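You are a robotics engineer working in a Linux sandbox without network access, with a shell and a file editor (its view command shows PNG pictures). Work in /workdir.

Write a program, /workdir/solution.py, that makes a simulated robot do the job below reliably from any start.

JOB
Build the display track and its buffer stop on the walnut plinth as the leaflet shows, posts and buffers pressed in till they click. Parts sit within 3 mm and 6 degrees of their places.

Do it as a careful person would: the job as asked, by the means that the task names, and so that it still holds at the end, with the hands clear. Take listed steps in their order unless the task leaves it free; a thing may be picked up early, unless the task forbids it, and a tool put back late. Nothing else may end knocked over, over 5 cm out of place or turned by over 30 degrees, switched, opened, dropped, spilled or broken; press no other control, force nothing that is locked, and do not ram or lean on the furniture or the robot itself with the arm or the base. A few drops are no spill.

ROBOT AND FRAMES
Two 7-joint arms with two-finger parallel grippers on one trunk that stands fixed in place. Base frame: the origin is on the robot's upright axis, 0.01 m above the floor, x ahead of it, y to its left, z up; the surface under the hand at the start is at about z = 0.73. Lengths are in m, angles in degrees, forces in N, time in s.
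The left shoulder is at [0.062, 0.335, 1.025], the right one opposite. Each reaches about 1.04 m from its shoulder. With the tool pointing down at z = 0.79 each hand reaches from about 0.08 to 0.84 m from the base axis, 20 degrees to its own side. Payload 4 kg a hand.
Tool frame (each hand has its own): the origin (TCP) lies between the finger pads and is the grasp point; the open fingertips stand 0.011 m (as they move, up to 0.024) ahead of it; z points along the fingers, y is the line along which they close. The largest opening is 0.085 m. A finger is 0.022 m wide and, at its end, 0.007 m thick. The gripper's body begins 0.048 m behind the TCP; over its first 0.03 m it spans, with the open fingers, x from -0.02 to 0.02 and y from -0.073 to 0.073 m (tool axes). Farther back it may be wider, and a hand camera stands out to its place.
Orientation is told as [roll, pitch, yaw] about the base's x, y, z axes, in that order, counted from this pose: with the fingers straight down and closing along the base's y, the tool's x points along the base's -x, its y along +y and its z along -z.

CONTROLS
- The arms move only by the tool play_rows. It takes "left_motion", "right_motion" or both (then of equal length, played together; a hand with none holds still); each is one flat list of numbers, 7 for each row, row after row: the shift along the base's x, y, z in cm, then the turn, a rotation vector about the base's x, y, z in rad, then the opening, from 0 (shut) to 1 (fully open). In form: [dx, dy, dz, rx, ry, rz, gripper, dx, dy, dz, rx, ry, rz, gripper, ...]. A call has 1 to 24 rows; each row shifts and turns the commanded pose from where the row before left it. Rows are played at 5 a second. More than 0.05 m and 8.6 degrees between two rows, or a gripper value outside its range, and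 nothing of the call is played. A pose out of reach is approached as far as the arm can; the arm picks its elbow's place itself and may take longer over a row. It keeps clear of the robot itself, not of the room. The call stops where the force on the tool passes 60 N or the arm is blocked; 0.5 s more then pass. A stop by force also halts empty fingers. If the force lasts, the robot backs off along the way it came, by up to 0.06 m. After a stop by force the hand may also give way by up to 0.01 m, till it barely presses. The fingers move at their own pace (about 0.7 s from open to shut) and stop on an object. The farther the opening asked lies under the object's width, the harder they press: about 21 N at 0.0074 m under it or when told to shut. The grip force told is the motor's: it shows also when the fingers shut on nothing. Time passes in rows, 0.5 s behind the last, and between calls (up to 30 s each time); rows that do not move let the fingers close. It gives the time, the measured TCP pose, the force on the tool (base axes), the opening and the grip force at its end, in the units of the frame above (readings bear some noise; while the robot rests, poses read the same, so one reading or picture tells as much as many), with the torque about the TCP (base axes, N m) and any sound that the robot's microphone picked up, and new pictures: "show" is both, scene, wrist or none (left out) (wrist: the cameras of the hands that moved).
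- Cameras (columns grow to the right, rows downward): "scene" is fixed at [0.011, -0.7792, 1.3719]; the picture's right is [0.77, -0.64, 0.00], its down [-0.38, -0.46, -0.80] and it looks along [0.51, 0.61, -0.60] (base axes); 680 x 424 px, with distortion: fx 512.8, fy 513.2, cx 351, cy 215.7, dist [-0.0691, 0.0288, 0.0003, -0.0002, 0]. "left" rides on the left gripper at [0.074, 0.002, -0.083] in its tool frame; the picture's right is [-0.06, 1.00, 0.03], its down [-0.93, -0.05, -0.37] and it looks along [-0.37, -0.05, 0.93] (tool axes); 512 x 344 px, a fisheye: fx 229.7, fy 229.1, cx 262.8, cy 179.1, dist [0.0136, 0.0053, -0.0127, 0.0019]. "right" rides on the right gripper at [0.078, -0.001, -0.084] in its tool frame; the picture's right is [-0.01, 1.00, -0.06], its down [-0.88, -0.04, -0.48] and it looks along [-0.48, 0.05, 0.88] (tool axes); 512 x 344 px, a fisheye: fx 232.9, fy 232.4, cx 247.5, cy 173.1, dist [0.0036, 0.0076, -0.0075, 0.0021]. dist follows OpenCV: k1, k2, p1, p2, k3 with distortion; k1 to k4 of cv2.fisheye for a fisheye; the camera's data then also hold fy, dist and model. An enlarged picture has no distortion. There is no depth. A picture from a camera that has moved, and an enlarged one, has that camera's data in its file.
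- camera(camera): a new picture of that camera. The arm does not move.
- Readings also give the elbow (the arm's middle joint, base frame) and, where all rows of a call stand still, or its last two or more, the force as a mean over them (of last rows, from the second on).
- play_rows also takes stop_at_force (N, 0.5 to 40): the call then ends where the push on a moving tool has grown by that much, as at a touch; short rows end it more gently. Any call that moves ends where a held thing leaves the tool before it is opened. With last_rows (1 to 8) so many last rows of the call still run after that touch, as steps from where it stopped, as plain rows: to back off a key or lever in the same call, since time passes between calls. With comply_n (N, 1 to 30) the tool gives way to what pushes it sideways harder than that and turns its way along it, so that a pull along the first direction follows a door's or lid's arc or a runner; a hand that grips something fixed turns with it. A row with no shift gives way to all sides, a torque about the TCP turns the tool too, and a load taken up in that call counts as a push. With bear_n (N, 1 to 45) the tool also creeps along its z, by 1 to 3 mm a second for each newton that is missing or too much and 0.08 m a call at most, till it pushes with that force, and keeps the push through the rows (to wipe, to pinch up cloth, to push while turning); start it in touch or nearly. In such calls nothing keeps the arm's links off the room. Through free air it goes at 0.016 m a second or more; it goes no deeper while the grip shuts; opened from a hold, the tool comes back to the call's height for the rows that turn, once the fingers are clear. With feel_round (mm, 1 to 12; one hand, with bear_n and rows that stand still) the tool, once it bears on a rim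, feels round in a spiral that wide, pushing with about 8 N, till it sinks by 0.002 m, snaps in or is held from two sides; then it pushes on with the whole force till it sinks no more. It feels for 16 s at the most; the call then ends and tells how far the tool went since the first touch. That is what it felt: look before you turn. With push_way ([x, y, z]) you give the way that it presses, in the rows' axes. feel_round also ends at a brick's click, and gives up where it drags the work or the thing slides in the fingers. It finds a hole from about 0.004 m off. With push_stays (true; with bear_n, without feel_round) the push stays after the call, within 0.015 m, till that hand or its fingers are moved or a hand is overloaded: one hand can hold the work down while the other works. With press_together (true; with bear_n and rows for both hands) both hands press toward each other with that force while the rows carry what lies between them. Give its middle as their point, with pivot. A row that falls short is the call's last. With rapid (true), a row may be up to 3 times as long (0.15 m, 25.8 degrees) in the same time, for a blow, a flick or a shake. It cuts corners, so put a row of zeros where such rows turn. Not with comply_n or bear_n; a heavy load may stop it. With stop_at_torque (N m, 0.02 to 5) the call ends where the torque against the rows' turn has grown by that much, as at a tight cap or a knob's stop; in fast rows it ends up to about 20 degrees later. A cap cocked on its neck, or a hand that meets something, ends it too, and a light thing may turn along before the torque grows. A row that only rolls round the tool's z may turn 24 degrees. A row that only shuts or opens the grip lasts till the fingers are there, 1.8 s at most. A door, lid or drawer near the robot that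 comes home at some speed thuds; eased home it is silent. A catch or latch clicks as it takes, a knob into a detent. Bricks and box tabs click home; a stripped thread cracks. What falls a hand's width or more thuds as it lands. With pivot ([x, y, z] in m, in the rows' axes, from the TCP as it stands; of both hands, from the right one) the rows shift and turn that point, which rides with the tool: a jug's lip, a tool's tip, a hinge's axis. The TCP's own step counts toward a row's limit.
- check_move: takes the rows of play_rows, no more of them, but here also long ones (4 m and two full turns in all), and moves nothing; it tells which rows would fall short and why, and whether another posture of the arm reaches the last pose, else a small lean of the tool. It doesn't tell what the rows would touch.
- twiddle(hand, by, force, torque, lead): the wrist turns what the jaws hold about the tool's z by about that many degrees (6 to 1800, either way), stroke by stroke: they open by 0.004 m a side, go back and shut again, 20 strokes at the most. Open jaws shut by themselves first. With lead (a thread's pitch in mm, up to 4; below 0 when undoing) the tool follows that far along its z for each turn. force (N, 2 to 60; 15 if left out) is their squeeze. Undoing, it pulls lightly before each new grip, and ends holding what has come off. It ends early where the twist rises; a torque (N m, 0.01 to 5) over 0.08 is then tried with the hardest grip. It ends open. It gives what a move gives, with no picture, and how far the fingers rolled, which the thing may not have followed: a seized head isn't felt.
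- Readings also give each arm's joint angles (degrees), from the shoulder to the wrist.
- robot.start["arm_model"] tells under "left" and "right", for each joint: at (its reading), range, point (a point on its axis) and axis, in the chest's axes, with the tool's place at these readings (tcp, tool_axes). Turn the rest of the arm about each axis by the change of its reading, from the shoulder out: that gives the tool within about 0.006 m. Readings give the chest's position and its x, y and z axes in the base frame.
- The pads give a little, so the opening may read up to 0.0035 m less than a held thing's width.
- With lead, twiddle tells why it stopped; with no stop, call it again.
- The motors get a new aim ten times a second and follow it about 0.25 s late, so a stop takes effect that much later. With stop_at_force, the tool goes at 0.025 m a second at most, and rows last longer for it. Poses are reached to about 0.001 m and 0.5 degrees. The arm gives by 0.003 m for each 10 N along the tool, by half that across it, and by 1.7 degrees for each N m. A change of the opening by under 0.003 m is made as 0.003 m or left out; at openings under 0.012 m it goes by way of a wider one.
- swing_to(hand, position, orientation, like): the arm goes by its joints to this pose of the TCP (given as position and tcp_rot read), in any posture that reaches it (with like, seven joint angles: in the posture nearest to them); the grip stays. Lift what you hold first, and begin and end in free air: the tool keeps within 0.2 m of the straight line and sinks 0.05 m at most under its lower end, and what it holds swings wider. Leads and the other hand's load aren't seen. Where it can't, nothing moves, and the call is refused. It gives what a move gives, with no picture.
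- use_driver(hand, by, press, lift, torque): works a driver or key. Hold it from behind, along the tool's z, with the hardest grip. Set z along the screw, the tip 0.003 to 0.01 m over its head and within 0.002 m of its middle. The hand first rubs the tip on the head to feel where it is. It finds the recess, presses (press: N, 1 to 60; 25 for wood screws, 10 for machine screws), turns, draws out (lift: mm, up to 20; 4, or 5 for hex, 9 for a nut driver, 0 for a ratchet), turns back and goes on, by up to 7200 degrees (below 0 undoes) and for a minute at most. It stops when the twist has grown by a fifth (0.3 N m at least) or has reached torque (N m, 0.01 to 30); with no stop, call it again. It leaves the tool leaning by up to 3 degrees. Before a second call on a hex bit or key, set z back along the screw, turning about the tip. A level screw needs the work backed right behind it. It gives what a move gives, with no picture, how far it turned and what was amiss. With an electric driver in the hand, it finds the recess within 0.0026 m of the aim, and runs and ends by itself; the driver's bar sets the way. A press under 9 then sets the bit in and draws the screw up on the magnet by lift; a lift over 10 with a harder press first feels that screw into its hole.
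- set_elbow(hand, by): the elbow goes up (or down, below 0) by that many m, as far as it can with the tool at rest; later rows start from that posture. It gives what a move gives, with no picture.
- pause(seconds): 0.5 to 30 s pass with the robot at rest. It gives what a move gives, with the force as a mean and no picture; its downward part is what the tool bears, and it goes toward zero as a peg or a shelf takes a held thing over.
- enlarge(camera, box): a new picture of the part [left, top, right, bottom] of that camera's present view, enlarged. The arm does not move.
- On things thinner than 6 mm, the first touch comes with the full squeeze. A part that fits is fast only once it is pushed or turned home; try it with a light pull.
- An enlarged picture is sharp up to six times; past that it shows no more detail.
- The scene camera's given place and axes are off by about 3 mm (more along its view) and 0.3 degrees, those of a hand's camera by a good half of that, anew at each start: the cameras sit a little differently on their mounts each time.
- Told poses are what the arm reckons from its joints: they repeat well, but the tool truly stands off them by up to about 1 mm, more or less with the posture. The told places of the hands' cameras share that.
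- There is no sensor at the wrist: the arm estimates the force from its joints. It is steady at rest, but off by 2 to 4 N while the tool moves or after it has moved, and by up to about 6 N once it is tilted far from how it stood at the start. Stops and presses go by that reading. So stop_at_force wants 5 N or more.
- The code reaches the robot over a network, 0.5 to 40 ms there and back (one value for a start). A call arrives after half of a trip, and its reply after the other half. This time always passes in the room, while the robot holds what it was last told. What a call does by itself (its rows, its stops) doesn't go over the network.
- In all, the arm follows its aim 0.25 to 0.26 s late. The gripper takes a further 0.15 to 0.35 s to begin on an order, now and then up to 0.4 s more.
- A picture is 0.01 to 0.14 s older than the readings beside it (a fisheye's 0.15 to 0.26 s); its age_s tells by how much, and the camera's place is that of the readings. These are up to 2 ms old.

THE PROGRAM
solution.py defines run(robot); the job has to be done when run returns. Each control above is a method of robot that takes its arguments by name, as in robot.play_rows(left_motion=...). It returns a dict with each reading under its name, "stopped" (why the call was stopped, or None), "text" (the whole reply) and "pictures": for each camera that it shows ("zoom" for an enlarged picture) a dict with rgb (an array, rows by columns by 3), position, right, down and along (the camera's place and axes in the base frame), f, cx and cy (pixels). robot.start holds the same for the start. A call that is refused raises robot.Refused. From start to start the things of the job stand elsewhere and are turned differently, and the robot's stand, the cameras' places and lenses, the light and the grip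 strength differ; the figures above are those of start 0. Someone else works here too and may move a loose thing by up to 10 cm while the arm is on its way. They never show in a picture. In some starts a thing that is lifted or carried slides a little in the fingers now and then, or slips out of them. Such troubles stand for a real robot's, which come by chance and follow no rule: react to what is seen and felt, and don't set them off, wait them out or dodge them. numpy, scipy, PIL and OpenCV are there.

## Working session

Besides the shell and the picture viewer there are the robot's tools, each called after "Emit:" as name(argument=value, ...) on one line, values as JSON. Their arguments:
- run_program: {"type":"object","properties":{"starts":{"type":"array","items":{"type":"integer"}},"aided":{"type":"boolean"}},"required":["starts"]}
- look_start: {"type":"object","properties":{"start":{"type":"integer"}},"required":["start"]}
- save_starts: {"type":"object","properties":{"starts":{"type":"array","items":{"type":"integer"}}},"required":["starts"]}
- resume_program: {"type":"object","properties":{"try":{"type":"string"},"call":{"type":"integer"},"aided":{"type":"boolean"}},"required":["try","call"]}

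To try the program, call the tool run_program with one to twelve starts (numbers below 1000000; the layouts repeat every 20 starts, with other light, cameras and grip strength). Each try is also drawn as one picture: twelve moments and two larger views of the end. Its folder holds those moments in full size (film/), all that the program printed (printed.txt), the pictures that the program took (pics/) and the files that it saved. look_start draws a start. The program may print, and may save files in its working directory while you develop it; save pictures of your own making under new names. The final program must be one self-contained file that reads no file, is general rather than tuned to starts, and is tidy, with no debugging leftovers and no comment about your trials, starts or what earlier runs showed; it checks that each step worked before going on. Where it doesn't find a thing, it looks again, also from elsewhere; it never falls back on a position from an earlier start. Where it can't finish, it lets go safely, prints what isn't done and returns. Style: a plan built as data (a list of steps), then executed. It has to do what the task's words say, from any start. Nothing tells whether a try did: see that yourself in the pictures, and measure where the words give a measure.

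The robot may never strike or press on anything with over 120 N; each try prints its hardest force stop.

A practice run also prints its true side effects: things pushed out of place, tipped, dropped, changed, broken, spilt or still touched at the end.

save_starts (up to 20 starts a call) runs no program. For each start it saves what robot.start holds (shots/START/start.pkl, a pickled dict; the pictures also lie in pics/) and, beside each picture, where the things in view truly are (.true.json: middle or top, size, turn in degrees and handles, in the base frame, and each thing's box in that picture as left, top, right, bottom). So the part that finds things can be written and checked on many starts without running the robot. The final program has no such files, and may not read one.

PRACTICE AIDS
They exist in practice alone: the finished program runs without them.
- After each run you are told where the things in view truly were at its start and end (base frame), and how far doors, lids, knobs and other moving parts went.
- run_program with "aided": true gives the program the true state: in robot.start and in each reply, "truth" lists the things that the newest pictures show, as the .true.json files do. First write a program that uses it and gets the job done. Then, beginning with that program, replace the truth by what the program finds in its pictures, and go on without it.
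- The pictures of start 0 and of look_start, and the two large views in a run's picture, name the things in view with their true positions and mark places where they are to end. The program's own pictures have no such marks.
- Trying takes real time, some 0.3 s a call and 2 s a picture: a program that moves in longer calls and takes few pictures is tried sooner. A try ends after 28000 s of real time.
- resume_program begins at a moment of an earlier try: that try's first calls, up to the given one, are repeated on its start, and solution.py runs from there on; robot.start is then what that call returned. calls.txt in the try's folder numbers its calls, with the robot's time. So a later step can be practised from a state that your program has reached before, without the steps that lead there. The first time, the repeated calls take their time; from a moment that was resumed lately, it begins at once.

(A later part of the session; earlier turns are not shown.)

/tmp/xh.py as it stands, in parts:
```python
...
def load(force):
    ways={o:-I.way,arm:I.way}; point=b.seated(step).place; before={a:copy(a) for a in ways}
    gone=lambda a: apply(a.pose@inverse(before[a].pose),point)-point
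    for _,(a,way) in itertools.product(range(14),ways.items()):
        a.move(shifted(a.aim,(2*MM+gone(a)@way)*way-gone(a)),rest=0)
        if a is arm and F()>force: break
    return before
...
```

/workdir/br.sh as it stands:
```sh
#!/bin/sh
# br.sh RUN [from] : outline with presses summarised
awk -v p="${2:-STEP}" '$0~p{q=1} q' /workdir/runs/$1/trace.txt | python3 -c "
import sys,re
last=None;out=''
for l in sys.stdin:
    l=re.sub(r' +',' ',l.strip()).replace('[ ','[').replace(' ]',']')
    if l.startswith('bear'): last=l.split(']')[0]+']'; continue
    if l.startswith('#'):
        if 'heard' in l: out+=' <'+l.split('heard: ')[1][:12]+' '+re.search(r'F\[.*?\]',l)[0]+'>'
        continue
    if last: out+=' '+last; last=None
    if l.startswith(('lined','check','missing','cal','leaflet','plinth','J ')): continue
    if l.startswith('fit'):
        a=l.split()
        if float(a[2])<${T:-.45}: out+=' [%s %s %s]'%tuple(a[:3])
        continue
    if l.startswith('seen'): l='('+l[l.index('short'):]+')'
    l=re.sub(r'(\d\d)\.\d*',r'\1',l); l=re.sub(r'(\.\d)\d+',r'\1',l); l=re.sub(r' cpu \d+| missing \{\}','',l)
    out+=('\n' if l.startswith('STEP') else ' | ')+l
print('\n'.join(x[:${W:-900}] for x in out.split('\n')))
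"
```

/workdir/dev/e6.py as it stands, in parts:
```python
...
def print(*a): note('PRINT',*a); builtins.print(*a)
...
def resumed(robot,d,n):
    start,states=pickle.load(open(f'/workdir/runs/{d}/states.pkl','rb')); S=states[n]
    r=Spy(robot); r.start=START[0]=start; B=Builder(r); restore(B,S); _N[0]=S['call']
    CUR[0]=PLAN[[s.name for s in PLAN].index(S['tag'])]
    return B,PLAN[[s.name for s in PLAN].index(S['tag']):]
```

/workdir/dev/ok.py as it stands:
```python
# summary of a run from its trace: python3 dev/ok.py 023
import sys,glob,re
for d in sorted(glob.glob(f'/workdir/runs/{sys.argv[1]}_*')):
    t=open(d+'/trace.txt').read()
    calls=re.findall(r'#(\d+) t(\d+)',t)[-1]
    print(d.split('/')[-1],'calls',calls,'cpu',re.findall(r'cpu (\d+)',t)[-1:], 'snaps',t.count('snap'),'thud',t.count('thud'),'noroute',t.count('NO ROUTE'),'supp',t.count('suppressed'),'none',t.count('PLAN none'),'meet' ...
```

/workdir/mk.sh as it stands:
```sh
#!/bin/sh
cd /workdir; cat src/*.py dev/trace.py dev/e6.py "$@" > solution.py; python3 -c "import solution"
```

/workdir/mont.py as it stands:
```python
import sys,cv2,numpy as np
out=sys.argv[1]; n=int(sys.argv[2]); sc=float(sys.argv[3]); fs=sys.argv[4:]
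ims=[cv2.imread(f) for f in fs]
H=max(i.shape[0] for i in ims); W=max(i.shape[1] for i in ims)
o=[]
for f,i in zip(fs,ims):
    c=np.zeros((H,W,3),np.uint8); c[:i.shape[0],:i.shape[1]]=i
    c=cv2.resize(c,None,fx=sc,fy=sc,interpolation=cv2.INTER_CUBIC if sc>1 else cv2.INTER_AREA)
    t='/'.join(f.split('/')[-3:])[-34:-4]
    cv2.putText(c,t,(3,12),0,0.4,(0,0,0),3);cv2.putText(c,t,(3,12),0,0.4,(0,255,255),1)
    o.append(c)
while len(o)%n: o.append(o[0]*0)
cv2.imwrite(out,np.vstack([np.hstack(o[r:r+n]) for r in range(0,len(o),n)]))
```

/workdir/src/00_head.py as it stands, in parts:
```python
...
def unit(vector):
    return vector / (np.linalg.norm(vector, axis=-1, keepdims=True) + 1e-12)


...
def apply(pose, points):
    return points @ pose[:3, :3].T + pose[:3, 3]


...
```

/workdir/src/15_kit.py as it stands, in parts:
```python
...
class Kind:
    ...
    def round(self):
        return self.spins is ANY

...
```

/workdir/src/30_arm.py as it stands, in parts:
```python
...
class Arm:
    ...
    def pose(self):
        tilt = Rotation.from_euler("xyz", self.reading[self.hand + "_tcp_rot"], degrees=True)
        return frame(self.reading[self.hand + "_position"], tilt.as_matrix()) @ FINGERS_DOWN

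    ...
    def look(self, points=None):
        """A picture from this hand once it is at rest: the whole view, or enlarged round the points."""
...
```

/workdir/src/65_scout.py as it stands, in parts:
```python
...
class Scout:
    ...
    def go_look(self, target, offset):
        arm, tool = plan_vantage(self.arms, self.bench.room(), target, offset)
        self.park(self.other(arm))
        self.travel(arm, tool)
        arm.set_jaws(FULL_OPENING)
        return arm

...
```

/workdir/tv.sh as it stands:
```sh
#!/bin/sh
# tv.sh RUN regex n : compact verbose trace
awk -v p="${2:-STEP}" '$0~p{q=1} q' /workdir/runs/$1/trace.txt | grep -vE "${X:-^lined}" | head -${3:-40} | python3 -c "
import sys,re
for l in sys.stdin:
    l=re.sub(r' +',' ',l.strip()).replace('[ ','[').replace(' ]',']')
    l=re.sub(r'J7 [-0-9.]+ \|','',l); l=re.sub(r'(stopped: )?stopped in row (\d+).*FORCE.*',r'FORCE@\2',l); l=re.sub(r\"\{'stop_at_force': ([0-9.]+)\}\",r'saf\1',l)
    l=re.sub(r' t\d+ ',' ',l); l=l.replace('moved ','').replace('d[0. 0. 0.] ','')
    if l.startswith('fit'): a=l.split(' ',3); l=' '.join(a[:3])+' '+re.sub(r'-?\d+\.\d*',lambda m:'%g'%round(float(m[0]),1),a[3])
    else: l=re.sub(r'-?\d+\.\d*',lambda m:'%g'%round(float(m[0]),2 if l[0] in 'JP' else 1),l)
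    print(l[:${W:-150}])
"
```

Emit:
run_program(starts=[121,122,124,125,126,127])

```text
start 121: the program ran to its end; ended at 845 s after 631 calls; force stops 0; side effects: none; picture: runs/052_start121/film.png
truly, at the start (base frame, m): walnut track plinth middle [0.439, 0.038, 0.744], turned -78.0 degrees; oak sleeper middle [0.538, 0.383, 0.742], turned 32.0 degrees; oak sleeper middle [0.309, 0.286, 0.742], turned -125.0 degrees; oak sleeper middle [0.279, 0.472, 0.742], turned 73.0 degrees; oak sleeper middle [0.396, 0.41, 0.742], turned -7.0 degrees; oak sleeper middle [0.523, 0.463, 0.742], turned 89.0 degrees; oak sleeper middle [0.455, 0.282, 0.742], turned 39.0 degrees; black rail middle [0.3, 0.04, 0.749], turned -73.0 degrees; black rail middle [0.334, 0.051, 0.749], turned -73.0 degrees; red stop beam middle [0.412, -0.31, 0.741], turned 15.0 degrees; brass stop lantern middle [0.339, -0.108, 0.752], turned -72.0 degrees; buffer stop post middle [0.52, -0.215, 0.777], turned 101.0 degrees; buffer stop post middle [0.573, -0.205, 0.777], turned 101.0 degrees; black buffer middle [0.439, -0.175, 0.742], turned -2.0 degrees; black buffer middle [0.63, -0.301, 0.742], turned 161.0 degrees; buffer parts holder middle [0.552, -0.236, 0.742], turned -79.0 degrees
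truly, at the end (base frame, m): walnut track plinth middle [0.439, 0.037, 0.744], turned -78.0 degrees; oak sleeper middle [0.438, 0.044, 0.757], turned 102.0 degrees; oak sleeper middle [0.446, 0.003, 0.757], turned -78.0 degrees; oak sleeper middle [0.455, -0.038, 0.757], turned 102.0 degrees; oak sleeper middle [0.411, 0.168, 0.757], turned 102.0 degrees; oak sleeper middle [0.429, 0.086, 0.757], turned 102.0 degrees; oak sleeper middle [0.42, 0.127, 0.757], turned 102.0 degrees; black rail middle [0.399, 0.057, 0.767], turned -78.0 degrees; black rail middle [0.467, 0.071, 0.767], turned -78.0 degrees; red stop beam middle [0.465, -0.079, 0.81], turned -168.0 degrees; brass stop lantern middle [0.465, -0.079, 0.83], turned -27.0 degrees; buffer stop post middle [0.418, -0.099, 0.781], turned -78.0 degrees; buffer stop post middle [0.515, -0.078, 0.781], turned -78.0 degrees; black buffer middle [0.491, -0.063, 0.81], turned 13.0 degrees; black buffer middle [0.435, -0.075, 0.81], turned 13.0 degrees; black pin cap middle [0.29, 0.553, 0.742], turned -127.0 degrees

start 122: the program ran to its end; ended at 924 s after 728 calls; force stops 0; side effects: none; picture: runs/052_start122/film.png
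truly, at the start (base frame, m): walnut track plinth middle [0.598, 0.121, 0.759], turned -79.0 degrees; oak sleeper middle [0.529, 0.376, 0.757], turned -156.0 degrees; oak sleeper middle [0.528, -0.151, 0.757], turned -143.0 degrees; oak sleeper middle [0.424, 0.377, 0.757], turned -89.0 degrees; oak sleeper middle [0.39, 0.466, 0.757], turned -79.0 degrees; oak sleeper middle [0.519, 0.497, 0.757], turned 113.0 degrees; oak sleeper middle [0.712, 0.378, 0.757], turned -76.0 degrees; black rail middle [0.445, 0.049, 0.764], turned -70.0 degrees; black rail middle [0.482, 0.063, 0.764], turned -70.0 degrees; red stop beam middle [0.68, 0.456, 0.756], turned 6.0 degrees; brass stop lantern middle [0.848, -0.12, 0.768], turned -137.0 degrees; buffer stop post middle [0.646, -0.194, 0.795], turned 109.0 degrees; buffer stop post middle [0.701, -0.175, 0.795], turned 109.0 degrees; black buffer middle [0.598, -0.252, 0.757], turned -17.0 degrees; black buffer middle [0.546, -0.267, 0.757], turned 156.0 degrees; grooved rail holder middle [0.463, 0.056, 0.755], turned -70.0 degrees
truly, at the end (base frame, m): walnut track plinth middle [0.598, 0.121, 0.759], turned -79.0 degrees; oak sleeper middle [0.597, 0.13, 0.772], turned -79.0 degrees; oak sleeper middle [0.605, 0.085, 0.772], turned -79.0 degrees; oak sleeper middle [0.588, 0.175, 0.772], turned 101.0 degrees; oak sleeper middle [0.571, 0.265, 0.772], turned 101.0 degrees; oak sleeper middle [0.58, 0.219, 0.772], turned 101.0 degrees; oak sleeper middle [0.614, 0.04, 0.772], turned -79.0 degrees; black rail middle [0.63, 0.158, 0.784], turned -79.0 degrees; black rail middle [0.556, 0.143, 0.784], turned -79.0 degrees; red stop beam middle [0.623, -0.005, 0.83], turned -169.0 degrees; brass stop lantern middle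 [0.623, -0.005, 0.852], turned -127.0 degrees; buffer stop post middle [0.571, -0.025, 0.799], turned -79.0 degrees; buffer stop post middle [0.678, -0.005, 0.799], turned -79.0 degrees; black buffer middle [0.59, 0.001, 0.83], turned 12.0 degrees; black buffer middle [0.651, 0.013, 0.83], turned 12.0 degrees; black pin cap middle [0.382, 0.565, 0.756], turned -65.0 degrees
beam: the beam slipped out of the fingers

start 124: the program ran to its end; ended at 1134 s after 820 calls; force stops 0; side effects: none; picture: runs/052_start124/film.png
truly, at the start (base frame, m): walnut track plinth middle [0.65, -0.141, 0.754], turned -97.0 degrees; oak sleeper middle [0.581, 0.145, 0.752], turned 83.0 degrees; oak sleeper middle [0.586, 0.1, 0.752], turned 90.0 degrees; oak sleeper middle [0.674, 0.223, 0.752], turned 59.0 degrees; oak sleeper middle [0.721, 0.104, 0.752], turned -117.0 degrees; oak sleeper middle [0.802, 0.211, 0.752], turned 124.0 degrees; oak sleeper middle [0.693, 0.346, 0.752], turned -101.0 degrees; black rail middle [0.505, -0.057, 0.759], turned -103.0 degrees; black rail middle [0.543, -0.065, 0.759], turned -103.0 degrees; red stop beam middle [0.424, -0.423, 0.751], turned -89.0 degrees; brass stop lantern middle [0.822, -0.407, 0.763], turned 61.0 degrees; buffer stop post middle [0.532, -0.392, 0.789], turned 66.0 degrees; buffer stop post middle [0.584, -0.415, 0.789], turned 66.0 degrees; black buffer middle [0.768, -0.513, 0.752], turned -127.0 degrees; black buffer middle [0.668, -0.351, 0.752], turned -141.0 degrees; buffer parts holder middle [0.547, -0.429, 0.752], turned -114.0 degrees
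truly, at the end (base frame, m): walnut track plinth middle [0.649, -0.143, 0.754], turned -97.0 degrees; oak sleeper middle [0.667, -0.003, 0.767], turned -97.0 degrees; oak sleeper middle [0.662, -0.047, 0.767], turned 83.0 degrees; oak sleeper middle [0.656, -0.091, 0.767], turned 83.0 degrees; oak sleeper middle [0.651, -0.135, 0.767], turned -97.0 degrees; oak sleeper middle [0.64, -0.224, 0.767], turned -97.0 degrees; oak sleeper middle [0.645, -0.179, 0.767], turned -97.0 degrees; black rail middle [0.689, -0.12, 0.779], turned 83.0 degrees; black rail middle [0.617, -0.11, 0.779], turned -97.0 degrees; red stop beam middle [0.634, -0.267, 0.824], turned 173.0 degrees; brass stop lantern middle [0.633, -0.267, 0.845], turned -156.0 degrees; buffer stop post middle [0.581, -0.271, 0.793], turned -97.0 degrees; buffer stop post middle [0.685, -0.284, 0.793], turned -97.0 degrees; black buffer middle [0.665, -0.26, 0.824], turned -7.0 degrees; black buffer middle [0.605, -0.252, 0.824], turned -4.0 degrees; buffer parts holder middle [0.547, -0.429, 0.752], turned -114.0 degrees
sleeper 5: the sleeper slipped out of the fingers

start 125: the program ran to its end; ended at 1008 s after 706 calls; force stops 0; side effects: none; picture: runs/052_start125/film.png
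truly, at the start (base frame, m): walnut track plinth middle [0.544, 0.127, 0.748], turned -76.0 degrees; oak sleeper middle [0.405, 0.362, 0.746], turned 25.0 degrees; oak sleeper middle [0.347, 0.36, 0.746], turned 37.0 degrees; oak sleeper middle [0.52, 0.533, 0.746], turned -125.0 degrees; oak sleeper middle [0.355, 0.537, 0.746], turned -65.0 degrees; oak sleeper middle [0.573, 0.456, 0.746], turned -45.0 degrees; oak sleeper middle [0.471, -0.16, 0.746], turned 77.0 degrees; black rail middle [0.629, 0.145, 0.747], turned 104.0 degrees; black rail middle [0.426, 0.126, 0.753], turned -86.0 degrees; red stop beam middle [0.382, 0.481, 0.745], turned -155.0 degrees; brass stop lantern middle [0.714, -0.076, 0.756], turned 102.0 degrees; buffer stop post middle [0.584, -0.14, 0.781], turned 104.0 degrees; buffer stop post middle [0.636, -0.127, 0.781], turned 105.0 degrees; black buffer middle [0.509, -0.067, 0.746], turned 6.0 degrees; black buffer middle [0.709, -0.132, 0.746], turned -50.0 degrees; grooved rail holder middle [0.408, 0.124, 0.744], turned -86.0 degrees
truly, at the end (base frame, m): walnut track plinth middle [0.548, 0.126, 0.748], turned -76.0 degrees; oak sleeper middle [0.516, 0.256, 0.761], turned 104.0 degrees; oak sleeper middle [0.566, 0.052, 0.761], turned 104.0 degrees; oak sleeper middle [0.546, 0.134, 0.761], turned -76.0 degrees; oak sleeper middle [0.526, 0.215, 0.761], turned 104.0 degrees; oak sleeper middle [0.536, 0.174, 0.761], turned -76.0 degrees; oak sleeper middle [0.556, 0.093, 0.761], turned 104.0 degrees; black rail middle [0.508, 0.146, 0.771], turned 104.0 degrees; black rail middle [0.574, 0.162, 0.771], turned -76.0 degrees; red stop beam middle [0.577, 0.012, 0.814], turned -166.0 degrees; brass stop lantern middle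 [0.577, 0.012, 0.833], turned -80.0 degrees; buffer stop post middle [0.627, 0.015, 0.785], turned -76.0 degrees; buffer stop post middle [0.531, -0.009, 0.785], turned -76.0 degrees; black buffer middle [0.546, 0.015, 0.814], turned 14.0 degrees; black buffer middle [0.602, 0.029, 0.814], turned 14.0 degrees; black pin cap middle [0.315, 0.614, 0.746], turned -137.0 degrees
sleeper 3: the fingers did not get hold of the part

start 126: the program ran to its end; ended at 718 s after 526 calls; force stops 0; side effects: none; picture: runs/052_start126/film.png
truly, at the start (base frame, m): walnut track plinth middle [0.526, 0.06, 0.754], turned -86.0 degrees; oak sleeper middle [0.405, 0.326, 0.752], turned -87.0 degrees; oak sleeper middle [0.446, 0.259, 0.752], turned 77.0 degrees; oak sleeper middle [0.343, 0.422, 0.752], turned -178.0 degrees; oak sleeper middle [0.487, 0.537, 0.752], turned -75.0 degrees; oak sleeper middle [0.653, 0.383, 0.752], turned -81.0 degrees; oak sleeper middle [0.541, 0.403, 0.752], turned 19.0 degrees; black rail middle [0.309, 0.098, 0.753], turned 94.0 degrees; black rail middle [0.404, 0.084, 0.758], turned -76.0 degrees; red stop beam middle [0.386, -0.174, 0.751], turned -111.0 degrees; brass stop lantern middle [0.382, -0.074, 0.762], turned 97.0 degrees; buffer stop post middle [0.61, -0.19, 0.786], turned 67.0 degrees; buffer stop post middle [0.658, -0.209, 0.786], turned 67.0 degrees; black buffer middle [0.469, -0.227, 0.752], turned -101.0 degrees; black buffer middle [0.455, -0.304, 0.752], turned -73.0 degrees; grooved rail holder middle [0.387, 0.08, 0.75], turned -76.0 degrees
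truly, at the end (base frame, m): walnut track plinth middle [0.525, 0.06, 0.754], turned -86.0 degrees; oak sleeper middle [0.519, 0.149, 0.766], turned -86.0 degrees; oak sleeper middle [0.522, 0.108, 0.766], turned 94.0 degrees; oak sleeper middle [0.53, -0.014, 0.766], turned 94.0 degrees; oak sleeper middle [0.527, 0.027, 0.766], turned -86.0 degrees; oak sleeper middle [0.516, 0.19, 0.766], turned 94.0 degrees; oak sleeper middle [0.524, 0.067, 0.766], turned 94.0 degrees; black rail middle [0.49, 0.083, 0.776], turned 94.0 degrees; black rail middle [0.557, 0.088, 0.776], turned -86.0 degrees; red stop beam middle [0.532, -0.055, 0.818], turned -176.0 degrees; brass stop lantern middle [0.532, -0.055, 0.837], turned 71.0 degrees; buffer stop post middle [0.485, -0.067, 0.789], turned -86.0 degrees; buffer stop post middle [0.581, -0.061, 0.79], turned -86.0 degrees; black buffer middle [0.559, -0.042, 0.818], turned -177.0 degrees; black buffer middle [0.503, -0.046, 0.818], turned 6.0 degrees; black pin cap middle [0.298, 0.654, 0.752], turned -28.0 degrees

start 127: the program ran to its end; ended at 1128 s after 787 calls; force stops 0; side effects: none; picture: runs/052_start127/film.png
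truly, at the start (base frame, m): walnut track plinth middle [0.581, 0.1, 0.749], turned -89.0 degrees; oak sleeper middle [0.507, 0.563, 0.747], turned 53.0 degrees; oak sleeper middle [0.448, 0.332, 0.747], turned -79.0 degrees; oak sleeper middle [0.541, 0.413, 0.747], turned -92.0 degrees; oak sleeper middle [0.597, 0.345, 0.747], turned -68.0 degrees; oak sleeper middle [0.712, 0.508, 0.747], turned -166.0 degrees; oak sleeper middle [0.432, 0.403, 0.747], turned 141.0 degrees; black rail middle [0.436, 0.055, 0.754], turned -86.0 degrees; black rail middle [0.476, 0.058, 0.754], turned -86.0 degrees; red stop beam middle [0.632, -0.319, 0.746], turned -1.0 degrees; brass stop lantern middle [0.512, -0.13, 0.758], turned -164.0 degrees; buffer stop post middle [0.622, -0.173, 0.785], turned 103.0 degrees; buffer stop post middle [0.679, -0.16, 0.785], turned 103.0 degrees; black buffer middle [0.727, -0.11, 0.747], turned 149.0 degrees; black buffer middle [0.607, -0.089, 0.747], turned 94.0 degrees; grooved rail holder middle [0.456, 0.057, 0.745], turned -86.0 degrees
truly, at the end (base frame, m): walnut track plinth middle [0.581, 0.1, 0.749], turned -89.0 degrees; oak sleeper middle [0.582, 0.016, 0.763], turned 91.0 degrees; oak sleeper middle [0.579, 0.2, 0.763], turned -89.0 degrees; oak sleeper middle [0.579, 0.154, 0.763], turned -89.0 degrees; oak sleeper middle [0.581, 0.062, 0.763], turned 91.0 degrees; oak sleeper middle [0.578, 0.246, 0.763], turned 91.0 degrees; oak sleeper middle [0.58, 0.108, 0.763], turned -89.0 degrees; black rail middle [0.617, 0.128, 0.774], turned 91.0 degrees; black rail middle [0.542, 0.127, 0.774], turned -89.0 degrees; red stop beam middle [0.583, -0.03, 0.821], turned -179.0 degrees; brass stop lantern middle [0.583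, -0.03, 0.843], turned 102.0 degrees; buffer stop post middle [0.529, -0.041, 0.79], turned -89.0 degrees; buffer stop post middle [0.637, -0.039, 0.79], turned -89.0 degrees; black buffer middle [0.552, -0.018, 0.821], turned 1.0 degrees; black buffer middle [0.614, -0.018, 0.822], turned -1.0 degrees; black pin cap middle [0.355, 0.578, 0.746], turned -81.0 degrees
rail 1: the rail is not in its seat
rail 1: the rail is not in its seat
beam: the fingers did not get hold of the part
buffer 2: the fingers did not get hold of the part
buffer 2: the fingers did not get hold of the part
buffer 2: the fingers did not get hold of the part
lantern: the lantern slipped out of the fingers
solution.py:2106: UserWarning: Gimbal lock detected. Setting third angle to zero since it is not possible to uniquely determine all angles.
  plan_note(transfer, parts, seat)
```

```bash
cd /workdir && ls runs/052_start127 | grep -v jpg; ls runs/052_start127/film; python3 dev/ok.py 052; W=1100 T=.3 ./br.sh 052_start127 "STEP rail 1"
```

```text
calls.txt
film
film.png
pics
printed.txt
seen.pkl
solution.py
states.pkl
trace.txt
00_0s.png
01_44s.png
02_78s.png
03_133s.png
04_187s.png
05_268s.png
06_373s.png
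07_519s.png
08_678s.png
09_838s.png
10_982s.png
11_1128s.png
052_start121 calls ('631', '845') cpu ['81'] snaps 4 thud 0 noroute 0 supp 0 none 0 meet 1 stop 1
052_start122 calls ('728', '924') cpu ['97'] snaps 4 thud 0 noroute 3 supp 0 none 0 meet 2 stop 2
052_start124 calls ('820', '1134') cpu ['160'] snaps 4 thud 0 noroute 0 supp 1 none 0 meet 2 stop 2
052_start125 calls ('706', '1008') cpu ['118'] snaps 4 thud 0 noroute 0 supp 0 none 1 meet 1 stop 2
052_start126 calls ('526', '718') cpu ['68'] snaps 4 thud 0 noroute 0 supp 0 none 0 meet 1 stop 0
052_start127 calls ('787', '1128') cpu ['158'] snaps 4 thud 0 noroute 0 supp 0 none 0 meet 3 stop 6

STEP rail 1 call 236 state 6 | PLAN rail at [436 55 754] up [-0. -0. 1.] left lean 0 c10 -> left lean 0 c10 | (short -0.0 off 2.5) | (short -0.0 off 3.1) | PRINT rail 1: the rail is not in its seat
STEP rail 1 call 266 state 7 | PLAN rail at [617 128 773] up [0.0 -0.0 1.] left lean 15 c15 -> left lean 15 c6 | (short -0.0 off 2.8) | (short -0.0 off 2.7) | PRINT rail 1: the rail is not in its seat
STEP rail 1 call 296 state 8 | PLAN rail at [617 127 774] up [0.0 -0.0 1.] left lean 31 c13 -> left lean 30 c12 | (short -0.0 off 2.1)
STEP rail 2 call 320 state 9 | PLAN rail at [475 58 754] up [0. 0. 1.] left lean 0 c10 -> left lean 0 c10 | (short -0.0 off 2.1)
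STEP post 1 call 342 state 10 | PLAN post at [679 -159 786] up [-0. -0. 1.] right lean 0 c0 -> right lean 0 c0 | PLAN post at [622 -173 786] up [-0. -0. 1.] right lean 0 c0 -> right lean 0 c0 | PLAN post at [677 -157 778] up [-0.0 -0. 1.] right lean 3 c1 -> right lean 0 c0 <snap F[-3.4 -2.5 14.2]> bear [0. 0.4 -5.3] | (short 1.6 off 0.3)
STEP post 2 call 382 state 11 | PLAN post at [621 -170 779] up [-0.0 0. 1.] right lean 3 c1 -> right lean 0 c0 | PLAN post at [622 -172 785] up [0. 0. 1.] right lean 0 c0 -> right lean 0 c0 <snap F[-0.1 -1.4 12.4]> bear [0. -0. -4.6] | (short 0.2 off 1.1)
STEP beam call 418 state 12 | PLAN beam at [632 -318 746] up [0. 1. -0.0] right lean 1 c59 -> left lean 15 c7 MEET [449 383 814] | PRINT beam: the fingers did not get hold of the part
STEP beam call 434 state 13 | PLAN beam at [631 -318 746] up [-0. 1. -0.] right lean 15 c57 -> left lean 0 c8 MEET [449 383 814] [fit126 beam 0.09] [fit127 beam 0.18] | FOUND state 14 | PLAN beam at [608 -301 747] up [0. 1. 0.] right lean 15 c64 -> left lean 0 c1 MEET [449 383 814] [fit142 beam 0.29] | (short 0.2 off 0.7)
STEP buffer 1 call 480 state 15 | PLAN buffer at [607 -89 747] up [0.9 0. 0.1] right lean 14 c55 -> right lean 4 c15 STOP [521 -233 752] [0. -78 0.] | FOUND state 16 | PLAN buffer at [517 -237 747] up [0.9 0. 0.1] left lean 6 c19 -> left lean 15 c10 | peg in 1.2 <snap F[1.5 6.2 -0.1]> bear [0.7 0.2 -0.4] [fit173 beam 0.22] | (short 0.7 off 0.5)
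STEP buffer 2 call 574 state 17 | PLAN buffer at [725 -109 747] up [0.9 -0. 0.1] left lean 30 c67 -> left lean 11 c51 STOP [462 182 752] [0. -78 0.] | PRINT buffer 2: the fingers did not get hold of the part
STEP buffer 2 call 593 state 18 | PLAN buffer at [726 -109 748] up [0.9 0. 0.1] right lean 29 c55 -> right lean 11 c51 STOP [521 -233 752] [0. -78 0.] | PRINT buffer 2: the fingers did not get hold of the part
STEP buffer 2 call 610 state 19 | PLAN buffer at [724 -106 748] up [0.9 0.0 0.1] right lean 14 c57 -> right lean 19 c60 STOP [462 183 752] [0. -78 0.] | PRINT buffer 2: the fingers did not get hold of the part
STEP buffer 2 call 624 state 20 | PLAN buffer at [720 -105 748] up [0.9 -0.0 0.1] left lean 45 c68 -> left lean 19 c54 STOP [462 182 752] [0. -78 0.] [fit183 buffer 0.23] | FOUND state 21 | PLAN buffer at [459 190 747] up [0.9 -0. 0.1] left lean 5 c5 -> left lean 15 c10 | peg in 2.9 <snap F[2.6 -12.4 2.]> bear [0.17 2.82 -0.12] bear [0.4 -0.2 -0.2] [fit207 beam 0.20] | (short 0.3 off 0.8)
STEP lantern call 714 state 22 | PLAN lantern at [512 -129 758] up [-0.0 0. 1.] right lean 0 c0 -> right lean 0 c0 | PRINT lantern: the lantern slipped out of the fingers
STEP lantern call 733 state 23 missing {'lantern': 1} | FOUND state 24 | PLAN lantern at [586 -110 746] up [1. -0. -0.] right lean 0 c19 -> right lean 0 c11 STOP [515 -153 752] [0. -90 0.] | FOUND state 25 | PLAN lantern at [504 -154 746] up [1. -0. -0.] left lean 45 c55 -> left lean 45 c51 | caught the lantern slipped out of the fingers | (short 0.0 off 0.3)
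```

```bash
cd /workdir && X='^ *#|^missing' ./tv.sh 052_start127 "STEP rail 1" 42; for r in 121 122 124 125 126; do grep "^seen rail" runs/052_start$r/trace.txt | cut -c1-40 | tr '\n' ' '; echo; done; for r in runs/023* runs/032*; do grep "^seen rail" $r/trace.txt | cut -c13-20 | tr '\n' ' '; done
```

```text
STEP rail 1 call 236 state 6 cpu 57 missing {}
PLAN rail at [436.34 55.45 754.53] up [-0 -0 1] left lean 0 c10 -> left lean 0 c10
fit43 rail 0.66 [0.2 0 0] [0.4 0 -0.1]
fit44 work 0.74 [0.2 -0.5 -0.2] [-0.1 0.1 0]
fit45 rail 0.54 [-0 -0 -0.1] [-0.1 -0 -0.2]
fit46 rail 0.61 [0.1 0 -2.1] [-1.3 -0 -0.2]
fit47 rail 0.67 [0 -0 -3.9] [-2.4 -0 -0.2]
fit48 work 0.75 [0.1 -0 -0.3] [-0.1 0.1 -0]
fit49 rail 0.60 [0 -0 -0.1] [-0 -0 -0.1]
fit50 rail 0.59 [-0 0 -0.9] [0.3 0 -0.1]
lined 10.2 [0 0.2 9.9 -0.1 -5 3.8]
lined 8.2 [0 0 8.9 -0.1 -5 3.8]
fit51 work 0.70 [0.2 0.1 0.6] [-0.1 -0.1 -0.1]
fit52 rail 0.73 [0.2 -0.8 -0.5] [-0.8 0.3 -0.1]
fit53 rail 0.75 [0.2 -1.1 -1] [-0.5 0.7 -0.1]
seen rail 1 [1.1 0.1 -1] [-0.7 -0.5 -0.1] short -0 off 2.5
fit54 work 0.75 [-0.1 0.7 -0] [0 -0.2 0.1]
fit55 rail 0.65 [0.3 -1.5 -0.9] [-0.5 0.8 -0.3]
fit56 rail 0.75 [-0.2 -1.9 -1] [-0.5 3.9 -0.3]
seen rail 1 [1.9 -0.2 -1] [-3.9 -0.4 -0.3] short -0 off 3.1
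PRINT rail 1: the rail is not in its seat
fit57 work 0.76 [0.1 -0.5 0.5] [-0.1 -0 -0.1]
STEP rail 1 call 266 state 7 cpu 62 missing {}
PLAN rail at [617.59 128.1 773.91] up [0.01 -0.06 1] left lean 15 c15 -> left lean 15 c6
fit58 rail 0.66 [0.3 0.1 0.2] [0 0 0.1]
fit59 work 0.75 [-0.5 -0.3 -0.2] [-0.1 0.1 -0.1]
fit60 rail 0.63 [-0.6 -0 -0.3] [0.3 -0 -0.2]
fit61 work 0.71 [0.4 -0.2 -0.2] [-0.1 0 0]
fit62 rail 0.58 [0.2 0 -0.4] [0.2 0 0]
fit63 rail 0.68 [0.2 -0.1 -2.6] [-0.9 -0 0.1]
lined 10.2 [0.2 0.2 10.3 -3.7 1.5 -2.1]
lined 8.2 [-0 0.2 7.9 -3.7 3.1 -1.6]
fit64 work 0.75 [0 0.7 0.8] [-0 0.1 0]
fit65 rail 0.73 [0.1 -0.8 -0.5] [-0.8 0.4 -0]
fit66 rail 0.76 [0.2 -1.1 -1] [-0.6 -0.1 -0]
seen rail 1 [1.1 0.1 -1] [0.1 -0.6 -0] short -0 off 2.8
fit67 work 0.75 [0.3 -0.1 0.3] [0.1 -0.1 0.1]
fit68 rail 0.66 [-0.1 -1.6 -0.5] [-0.5 0.9 -0.3]
fit69 rail 0.70 [-0.6 -1.9 -0.5] [-0.5 3.7 -0.3]
seen rail 1 [1.9 -0.6 -0.5] [-3.7 -0.4 -0.2] short -0 off 2.7
PRINT rail 1: the rail is not in its seat
fit70 work 0.76 [-0.2 0 0.8] [-0 0.1 -0.2]
seen rail 1 [ 0.19 -0.11 -0.29] [-0.02   seen rail 2 [-0.41 -0.71 -0.65] [-1.79   
seen rail 1 [ 0.25 -0.01 -0.15] [ 0.7    seen rail 2 [ 0.37 -0.08 -0.26] [ 0.32 - 
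seen rail 1 [ 0.46  0.38 -0.27] [ 0.09 - seen rail 2 [-0.29 -0.05 -0.62] [-0.71   
seen rail 1 [-0.22 -0.1  -0.24] [-0.66   seen rail 2 [-0.69 -0.14 -0.35] [-0.76   
seen rail 1 [ 0.31 -0.17 -0.7 ] [-0.78   seen rail 2 [ 0.7  -0.44 -0.67] [-0.92 - 
[ 0.34 - [ 0.21 - [-0.37 - [ 0.35 - [-0.26   [-0.77   [-2.52 - [-0.07   [-0.18 - [-0.42   [-0.2  - [-0.32 - [-0.3  - [ 0.3  - [ 0.04 - [ 0.08 - [ 0.05 - [-0.24   [-0.51 - [ 0.64   [ 0.78 - [ 1.39   [ 1.69 - [ 2.9  - [ 0.44 - [ 0.1    [-0.26 - [-0.07   [-0.19   [-1.28 - 
```

```bash
cd /workdir; grep -n "POCKETS" src/10_shapes.py | head -2; grep "^plinth" runs/052_start12*/trace.txt | cut -c1-150; python3 - <<'E'
import json,glob
f=sorted(glob.glob('/workdir/shots/0/pics/*scene.true.json'))[0]
d=json.load(open(f)); print(str(d)[:700])
import pickle
for r in (121,122,124,125,126,127):
    s=pickle.load(open(f'/workdir/runs/052_start{r}/states.pkl','rb'))[1][-1]; print(r,s['plinth'][2])
E
```

```text
132:POCKETS = (-140, -96, -52, -8, 36, 80)
143:    for x in POCKETS:
runs/052_start121/trace.txt:plinth 0.6419921143054532
runs/052_start122/trace.txt:plinth 0.596804610881991
runs/052_start124/trace.txt:plinth 0.5184100531122009
runs/052_start125/trace.txt:plinth 0.5971337257103652
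runs/052_start126/trace.txt:plinth 0.6101868428943069
runs/052_start127/trace.txt:plinth 0.6225071001817928
{'time_s': 0.0, 'things': [{'name': 'walnut track plinth', 'centre': [0.501, -0.116, 0.741], 'size': [0.359, 0.148, 0.021], 'yaw': -98.0, 'tilt': 0, 'foot_top_z': [0.73, 0.751], 'box': [259, 167, 410, 291]}, {'name': 'oak sleeper', 'centre': [0.406, 0.111, 0.738], 'size': [0.017, 0.118, 0.017], 'yaw': -100.0, 'tilt': 0, 'foot_top_z': [0.73, 0.747], 'box': [205, 179, 258, 203]}, {'name': 'oak sleeper', 'centre': [0.481, 0.221, 0.738], 'size': [0.017, 0.118, 0.017], 'yaw': -37.0, 'tilt': 0, 'foot_top_z': [0.73, 0.747], 'box': [229, 144, 244, 175]}, {'name': 'oak sleeper', 'centre': [0.532, 0.307, 0.738], 'size': [0.017, 0.118, 0.017], 'yaw': 94.0, 'tilt': 0, 'foot_top_z': [0.73, 0.747], 'box':
121 0.9573400949568878
122 1.0389505001339212
124 1.0071527167528986
125 0.9551660557138959
126 0.9360746555860775
127 1.0401585516652938
```

View /workdir/runs/052_start127/film.png

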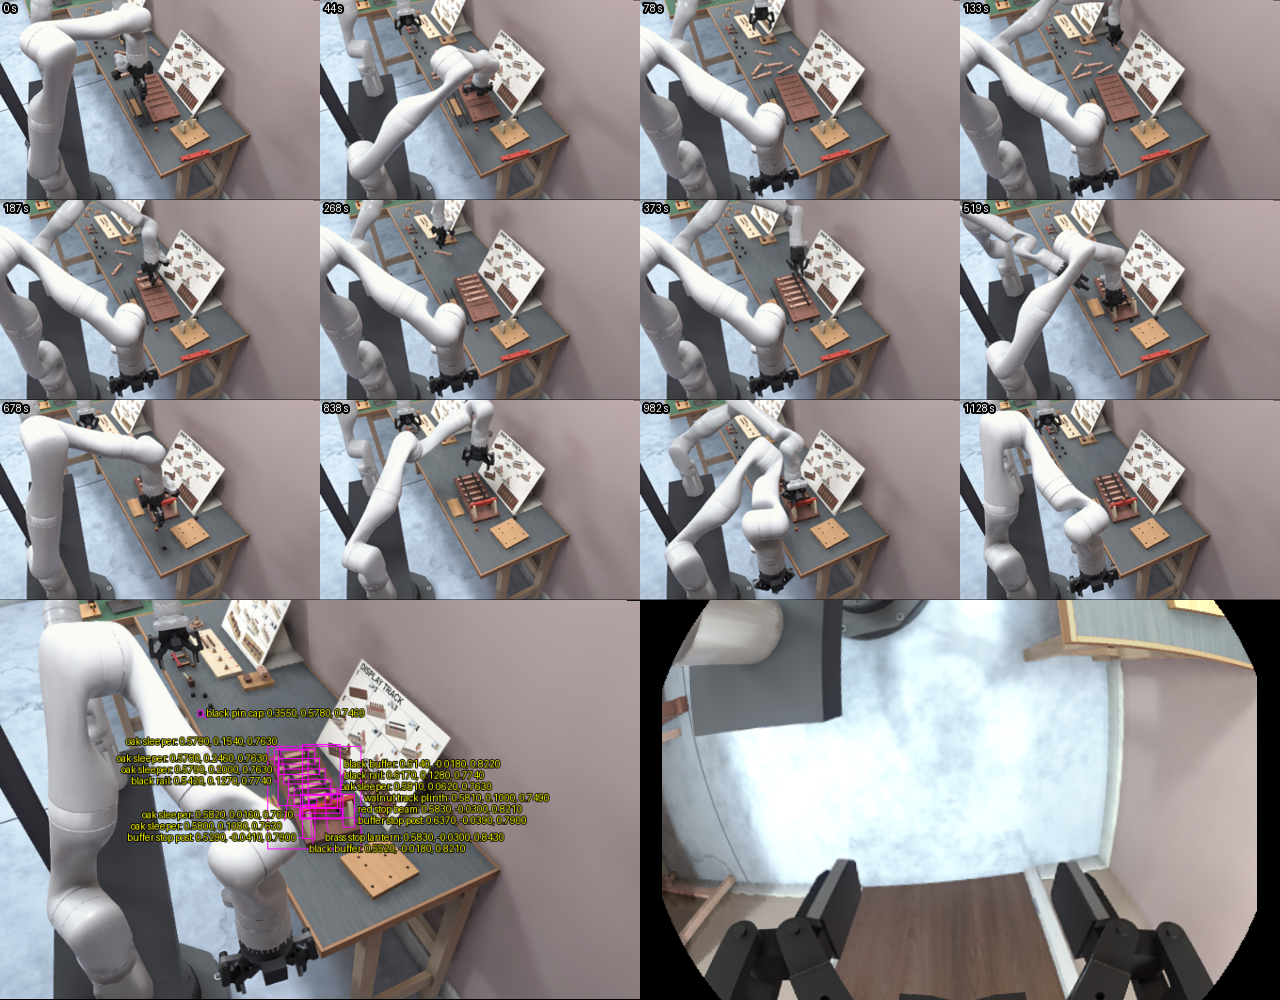

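```bash
cd /workdir && ls runs | head -12 | tr '\n' ' '; for d in runs/00[1-4]*; do echo $d $(ls $d/pics | grep -c zoom.png); done; ls runs/001*/pics | grep png | tr '\n' ' '
```

```text
002_start3 004_start3 005_start3 006_start11 006_start25 006_start3 007_start0 007_start10 007_start14 007_start16 007_start17 007_start2 runs/002_start3 6
runs/004_start3 21
```

```bash
cd /workdir && python3 mont.py /tmp/m.png 3 0.6 runs/002_start3/pics/*zoom.png; ls runs/002_start3/pics | grep png | tr '\n' ' '
```

```text
000_left.png 000_right.png 000_scene.png 001_zoom.png 002_zoom.png 003_zoom.png 004_zoom.png 005_zoom.png 006_zoom.png 
```

View /tmp/m.png

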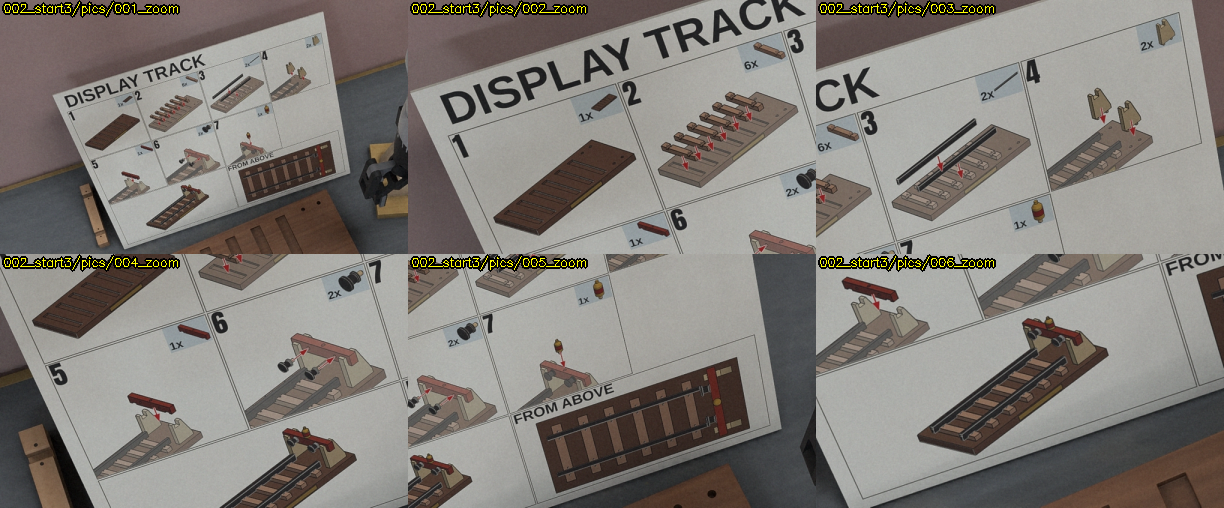

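```bash
cd /workdir && cat > /tmp/res.py <<'E'
def run(robot):
    B,steps=resumed(robot,'052_start126',0)
    b=B.bench; L=b.fixtures['leaflet']
    up=unit(np.array([134,0,250.])); n=L.pose[:3,:3]@np.array([-up[2],0,up[0]])
    p=apply(L.pose,np.array([0,-0.1*b.scale,0])+0.05*up)
    arm=B.go_look(p,0.2*unit(n+0.6*Z))
    pts=np.array([apply(L.pose,np.array([0,y*b.scale,0])+h*up) for y in (-0.01,-0.19) for h in (0.005,0.1)])
    v=arm.look(pts); cv2.imwrite('top.png',v.picture['rgb'][:,:,::-1])
E
./mk.sh /tmp/res.py; grep "^STEP sleeper 1" runs/052_start126/trace.txt
```

```text
STEP sleeper 1 call 83 state 0 cpu 37 missing {}
```

Emit:
resume_program(try="052_start126", call=83)

```text
start 126: the program ran to its end; ended at 91 s after 3 calls; force stops 0; side effects: none; picture: runs/053_start126/film.png
truly, at the start (base frame, m): walnut track plinth middle [0.526, 0.06, 0.754], turned -86.0 degrees; oak sleeper middle [0.405, 0.326, 0.752], turned -87.0 degrees; oak sleeper middle [0.446, 0.259, 0.752], turned 77.0 degrees; oak sleeper middle [0.343, 0.422, 0.752], turned -178.0 degrees; oak sleeper middle [0.487, 0.537, 0.752], turned -75.0 degrees; oak sleeper middle [0.653, 0.383, 0.752], turned -81.0 degrees; oak sleeper middle [0.541, 0.403, 0.752], turned 19.0 degrees; black rail middle [0.309, 0.098, 0.753], turned 94.0 degrees; black rail middle [0.404, 0.084, 0.758], turned -76.0 degrees; red stop beam middle [0.386, -0.174, 0.751], turned -111.0 degrees; brass stop lantern middle [0.382, -0.074, 0.762], turned 97.0 degrees; buffer stop post middle [0.61, -0.19, 0.786], turned 67.0 degrees; buffer stop post middle [0.658, -0.209, 0.786], turned 67.0 degrees; black buffer middle [0.469, -0.227, 0.752], turned -101.0 degrees; black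 buffer middle [0.455, -0.304, 0.752], turned -73.0 degrees; grooved rail holder middle [0.387, 0.08, 0.75], turned -76.0 degrees
truly, at the end (base frame, m): walnut track plinth middle [0.526, 0.06, 0.754], turned -86.0 degrees; oak sleeper middle [0.405, 0.326, 0.752], turned -87.0 degrees; oak sleeper middle [0.446, 0.259, 0.752], turned 77.0 degrees; oak sleeper middle [0.343, 0.422, 0.752], turned -178.0 degrees; oak sleeper middle [0.487, 0.537, 0.752], turned -75.0 degrees; oak sleeper middle [0.653, 0.383, 0.752], turned -81.0 degrees; oak sleeper middle [0.541, 0.403, 0.752], turned 19.0 degrees; black rail middle [0.309, 0.098, 0.753], turned 94.0 degrees; black rail middle [0.404, 0.084, 0.758], turned -76.0 degrees; red stop beam middle [0.386, -0.174, 0.751], turned -111.0 degrees; brass stop lantern middle [0.382, -0.074, 0.762], turned 97.0 degrees; buffer stop post middle [0.61, -0.19, 0.786], turned 67.0 degrees; buffer stop post middle [0.658, -0.209, 0.786], turned 67.0 degrees; black buffer middle [0.469, -0.227, 0.752], turned -101.0 degrees; black buffer middle [0.455, -0.304, 0.752], turned -73.0 degrees; display track leaflet middle [0.699, 0.106, 0.869], turned -86.0 degrees
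```

View /workdir/runs/053_start126/top.png

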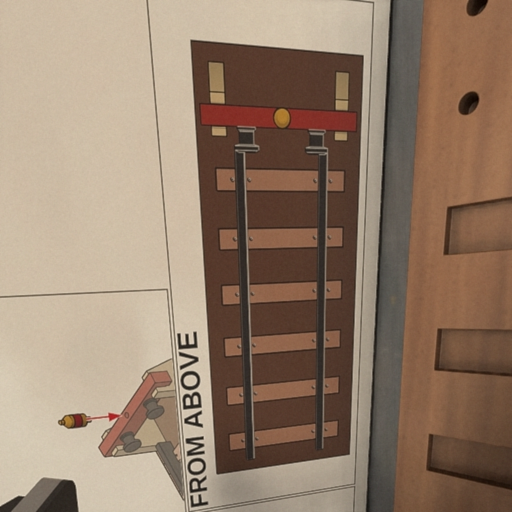

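```bash
cd /workdir && python3 - <<'E'
import cv2,numpy as np
im=cv2.imread('runs/053_start126/top.png'); g=cv2.cvtColor(im,cv2.COLOR_BGR2GRAY).astype(np.float32)
c=np.float32([(216.5,473.5),(191,40),(363.5,55.5),(349.5,454.5)])
k=4; dst=np.float32([(-170,-70),(170,-70),(170,70),(-170,70)])
for it in range(3):
    H=cv2.getPerspectiveTransform(c,np.float32((dst+(185,80))*k)); w=cv2.warpPerspective(g,H,(370*k,160*k),flags=cv2.INTER_CUBIC)
    def edge(p):
        d=np.abs(np.gradient(p)); d=np.maximum(d-d.max()*.4,0); return (d@np.arange(len(p))/d.sum()-16)/k
    new=[]
    for x,y in dst:
        X,Y=int((x+185)*k),int((y+80)*k); sx,sy=-int(np.sign(x)),-int(np.sign(y))
        new.append((x+edge(w[Y+sy*40-20:Y+sy*40+20,X-16:X+17].mean(0)),y+edge(w[Y-16:Y+17,X+sx*40-20:X+sx*40+20].mean(1))))
    c=cv2.perspectiveTransform(np.float32([(np.array(new)+(185,80))*k]),np.linalg.inv(H))[0]
cv2.imwrite('/tmp/m.png',cv2.warpPerspective(im,H,(370*k,160*k),flags=cv2.INTER_CUBIC))
r=cv2.warpPerspective(im[:,:,2].astype(np.float32),H,(370*k,160*k),flags=cv2.INTER_CUBIC)
for y in (-36,36):
    p=r[(y+80)*k-6:(y+80)*k+7].mean(0); print([(x,int(p[(x+185)*k])) for x in range(-166,-155)])
p=r[70*k:90*k].mean(0)
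for s in (-140,-96,-52,-8,36,80):
    q=np.maximum(p[(s+185-14)*k:(s+185+14)*k+1]-100,0); print(s,round(q@np.arange(len(q))/q.sum()/k-14,2),end='; ')
E
```

```text
[(-166, 68), (-165, 67), (-164, 67), (-163, 70), (-162, 72), (-161, 68), (-160, 54), (-159, 50), (-158, 43), (-157, 41), (-156, 43)]
[(-166, 74), (-165, 74), (-164, 75), (-163, 78), (-162, 77), (-161, 71), (-160, 60), (-159, 54), (-158, 49), (-157, 45), (-156, 47)]
-140 0.46; -96 0.23; -52 0.25; -8 0.15; 36 0.09; 80 -0.08; 
```

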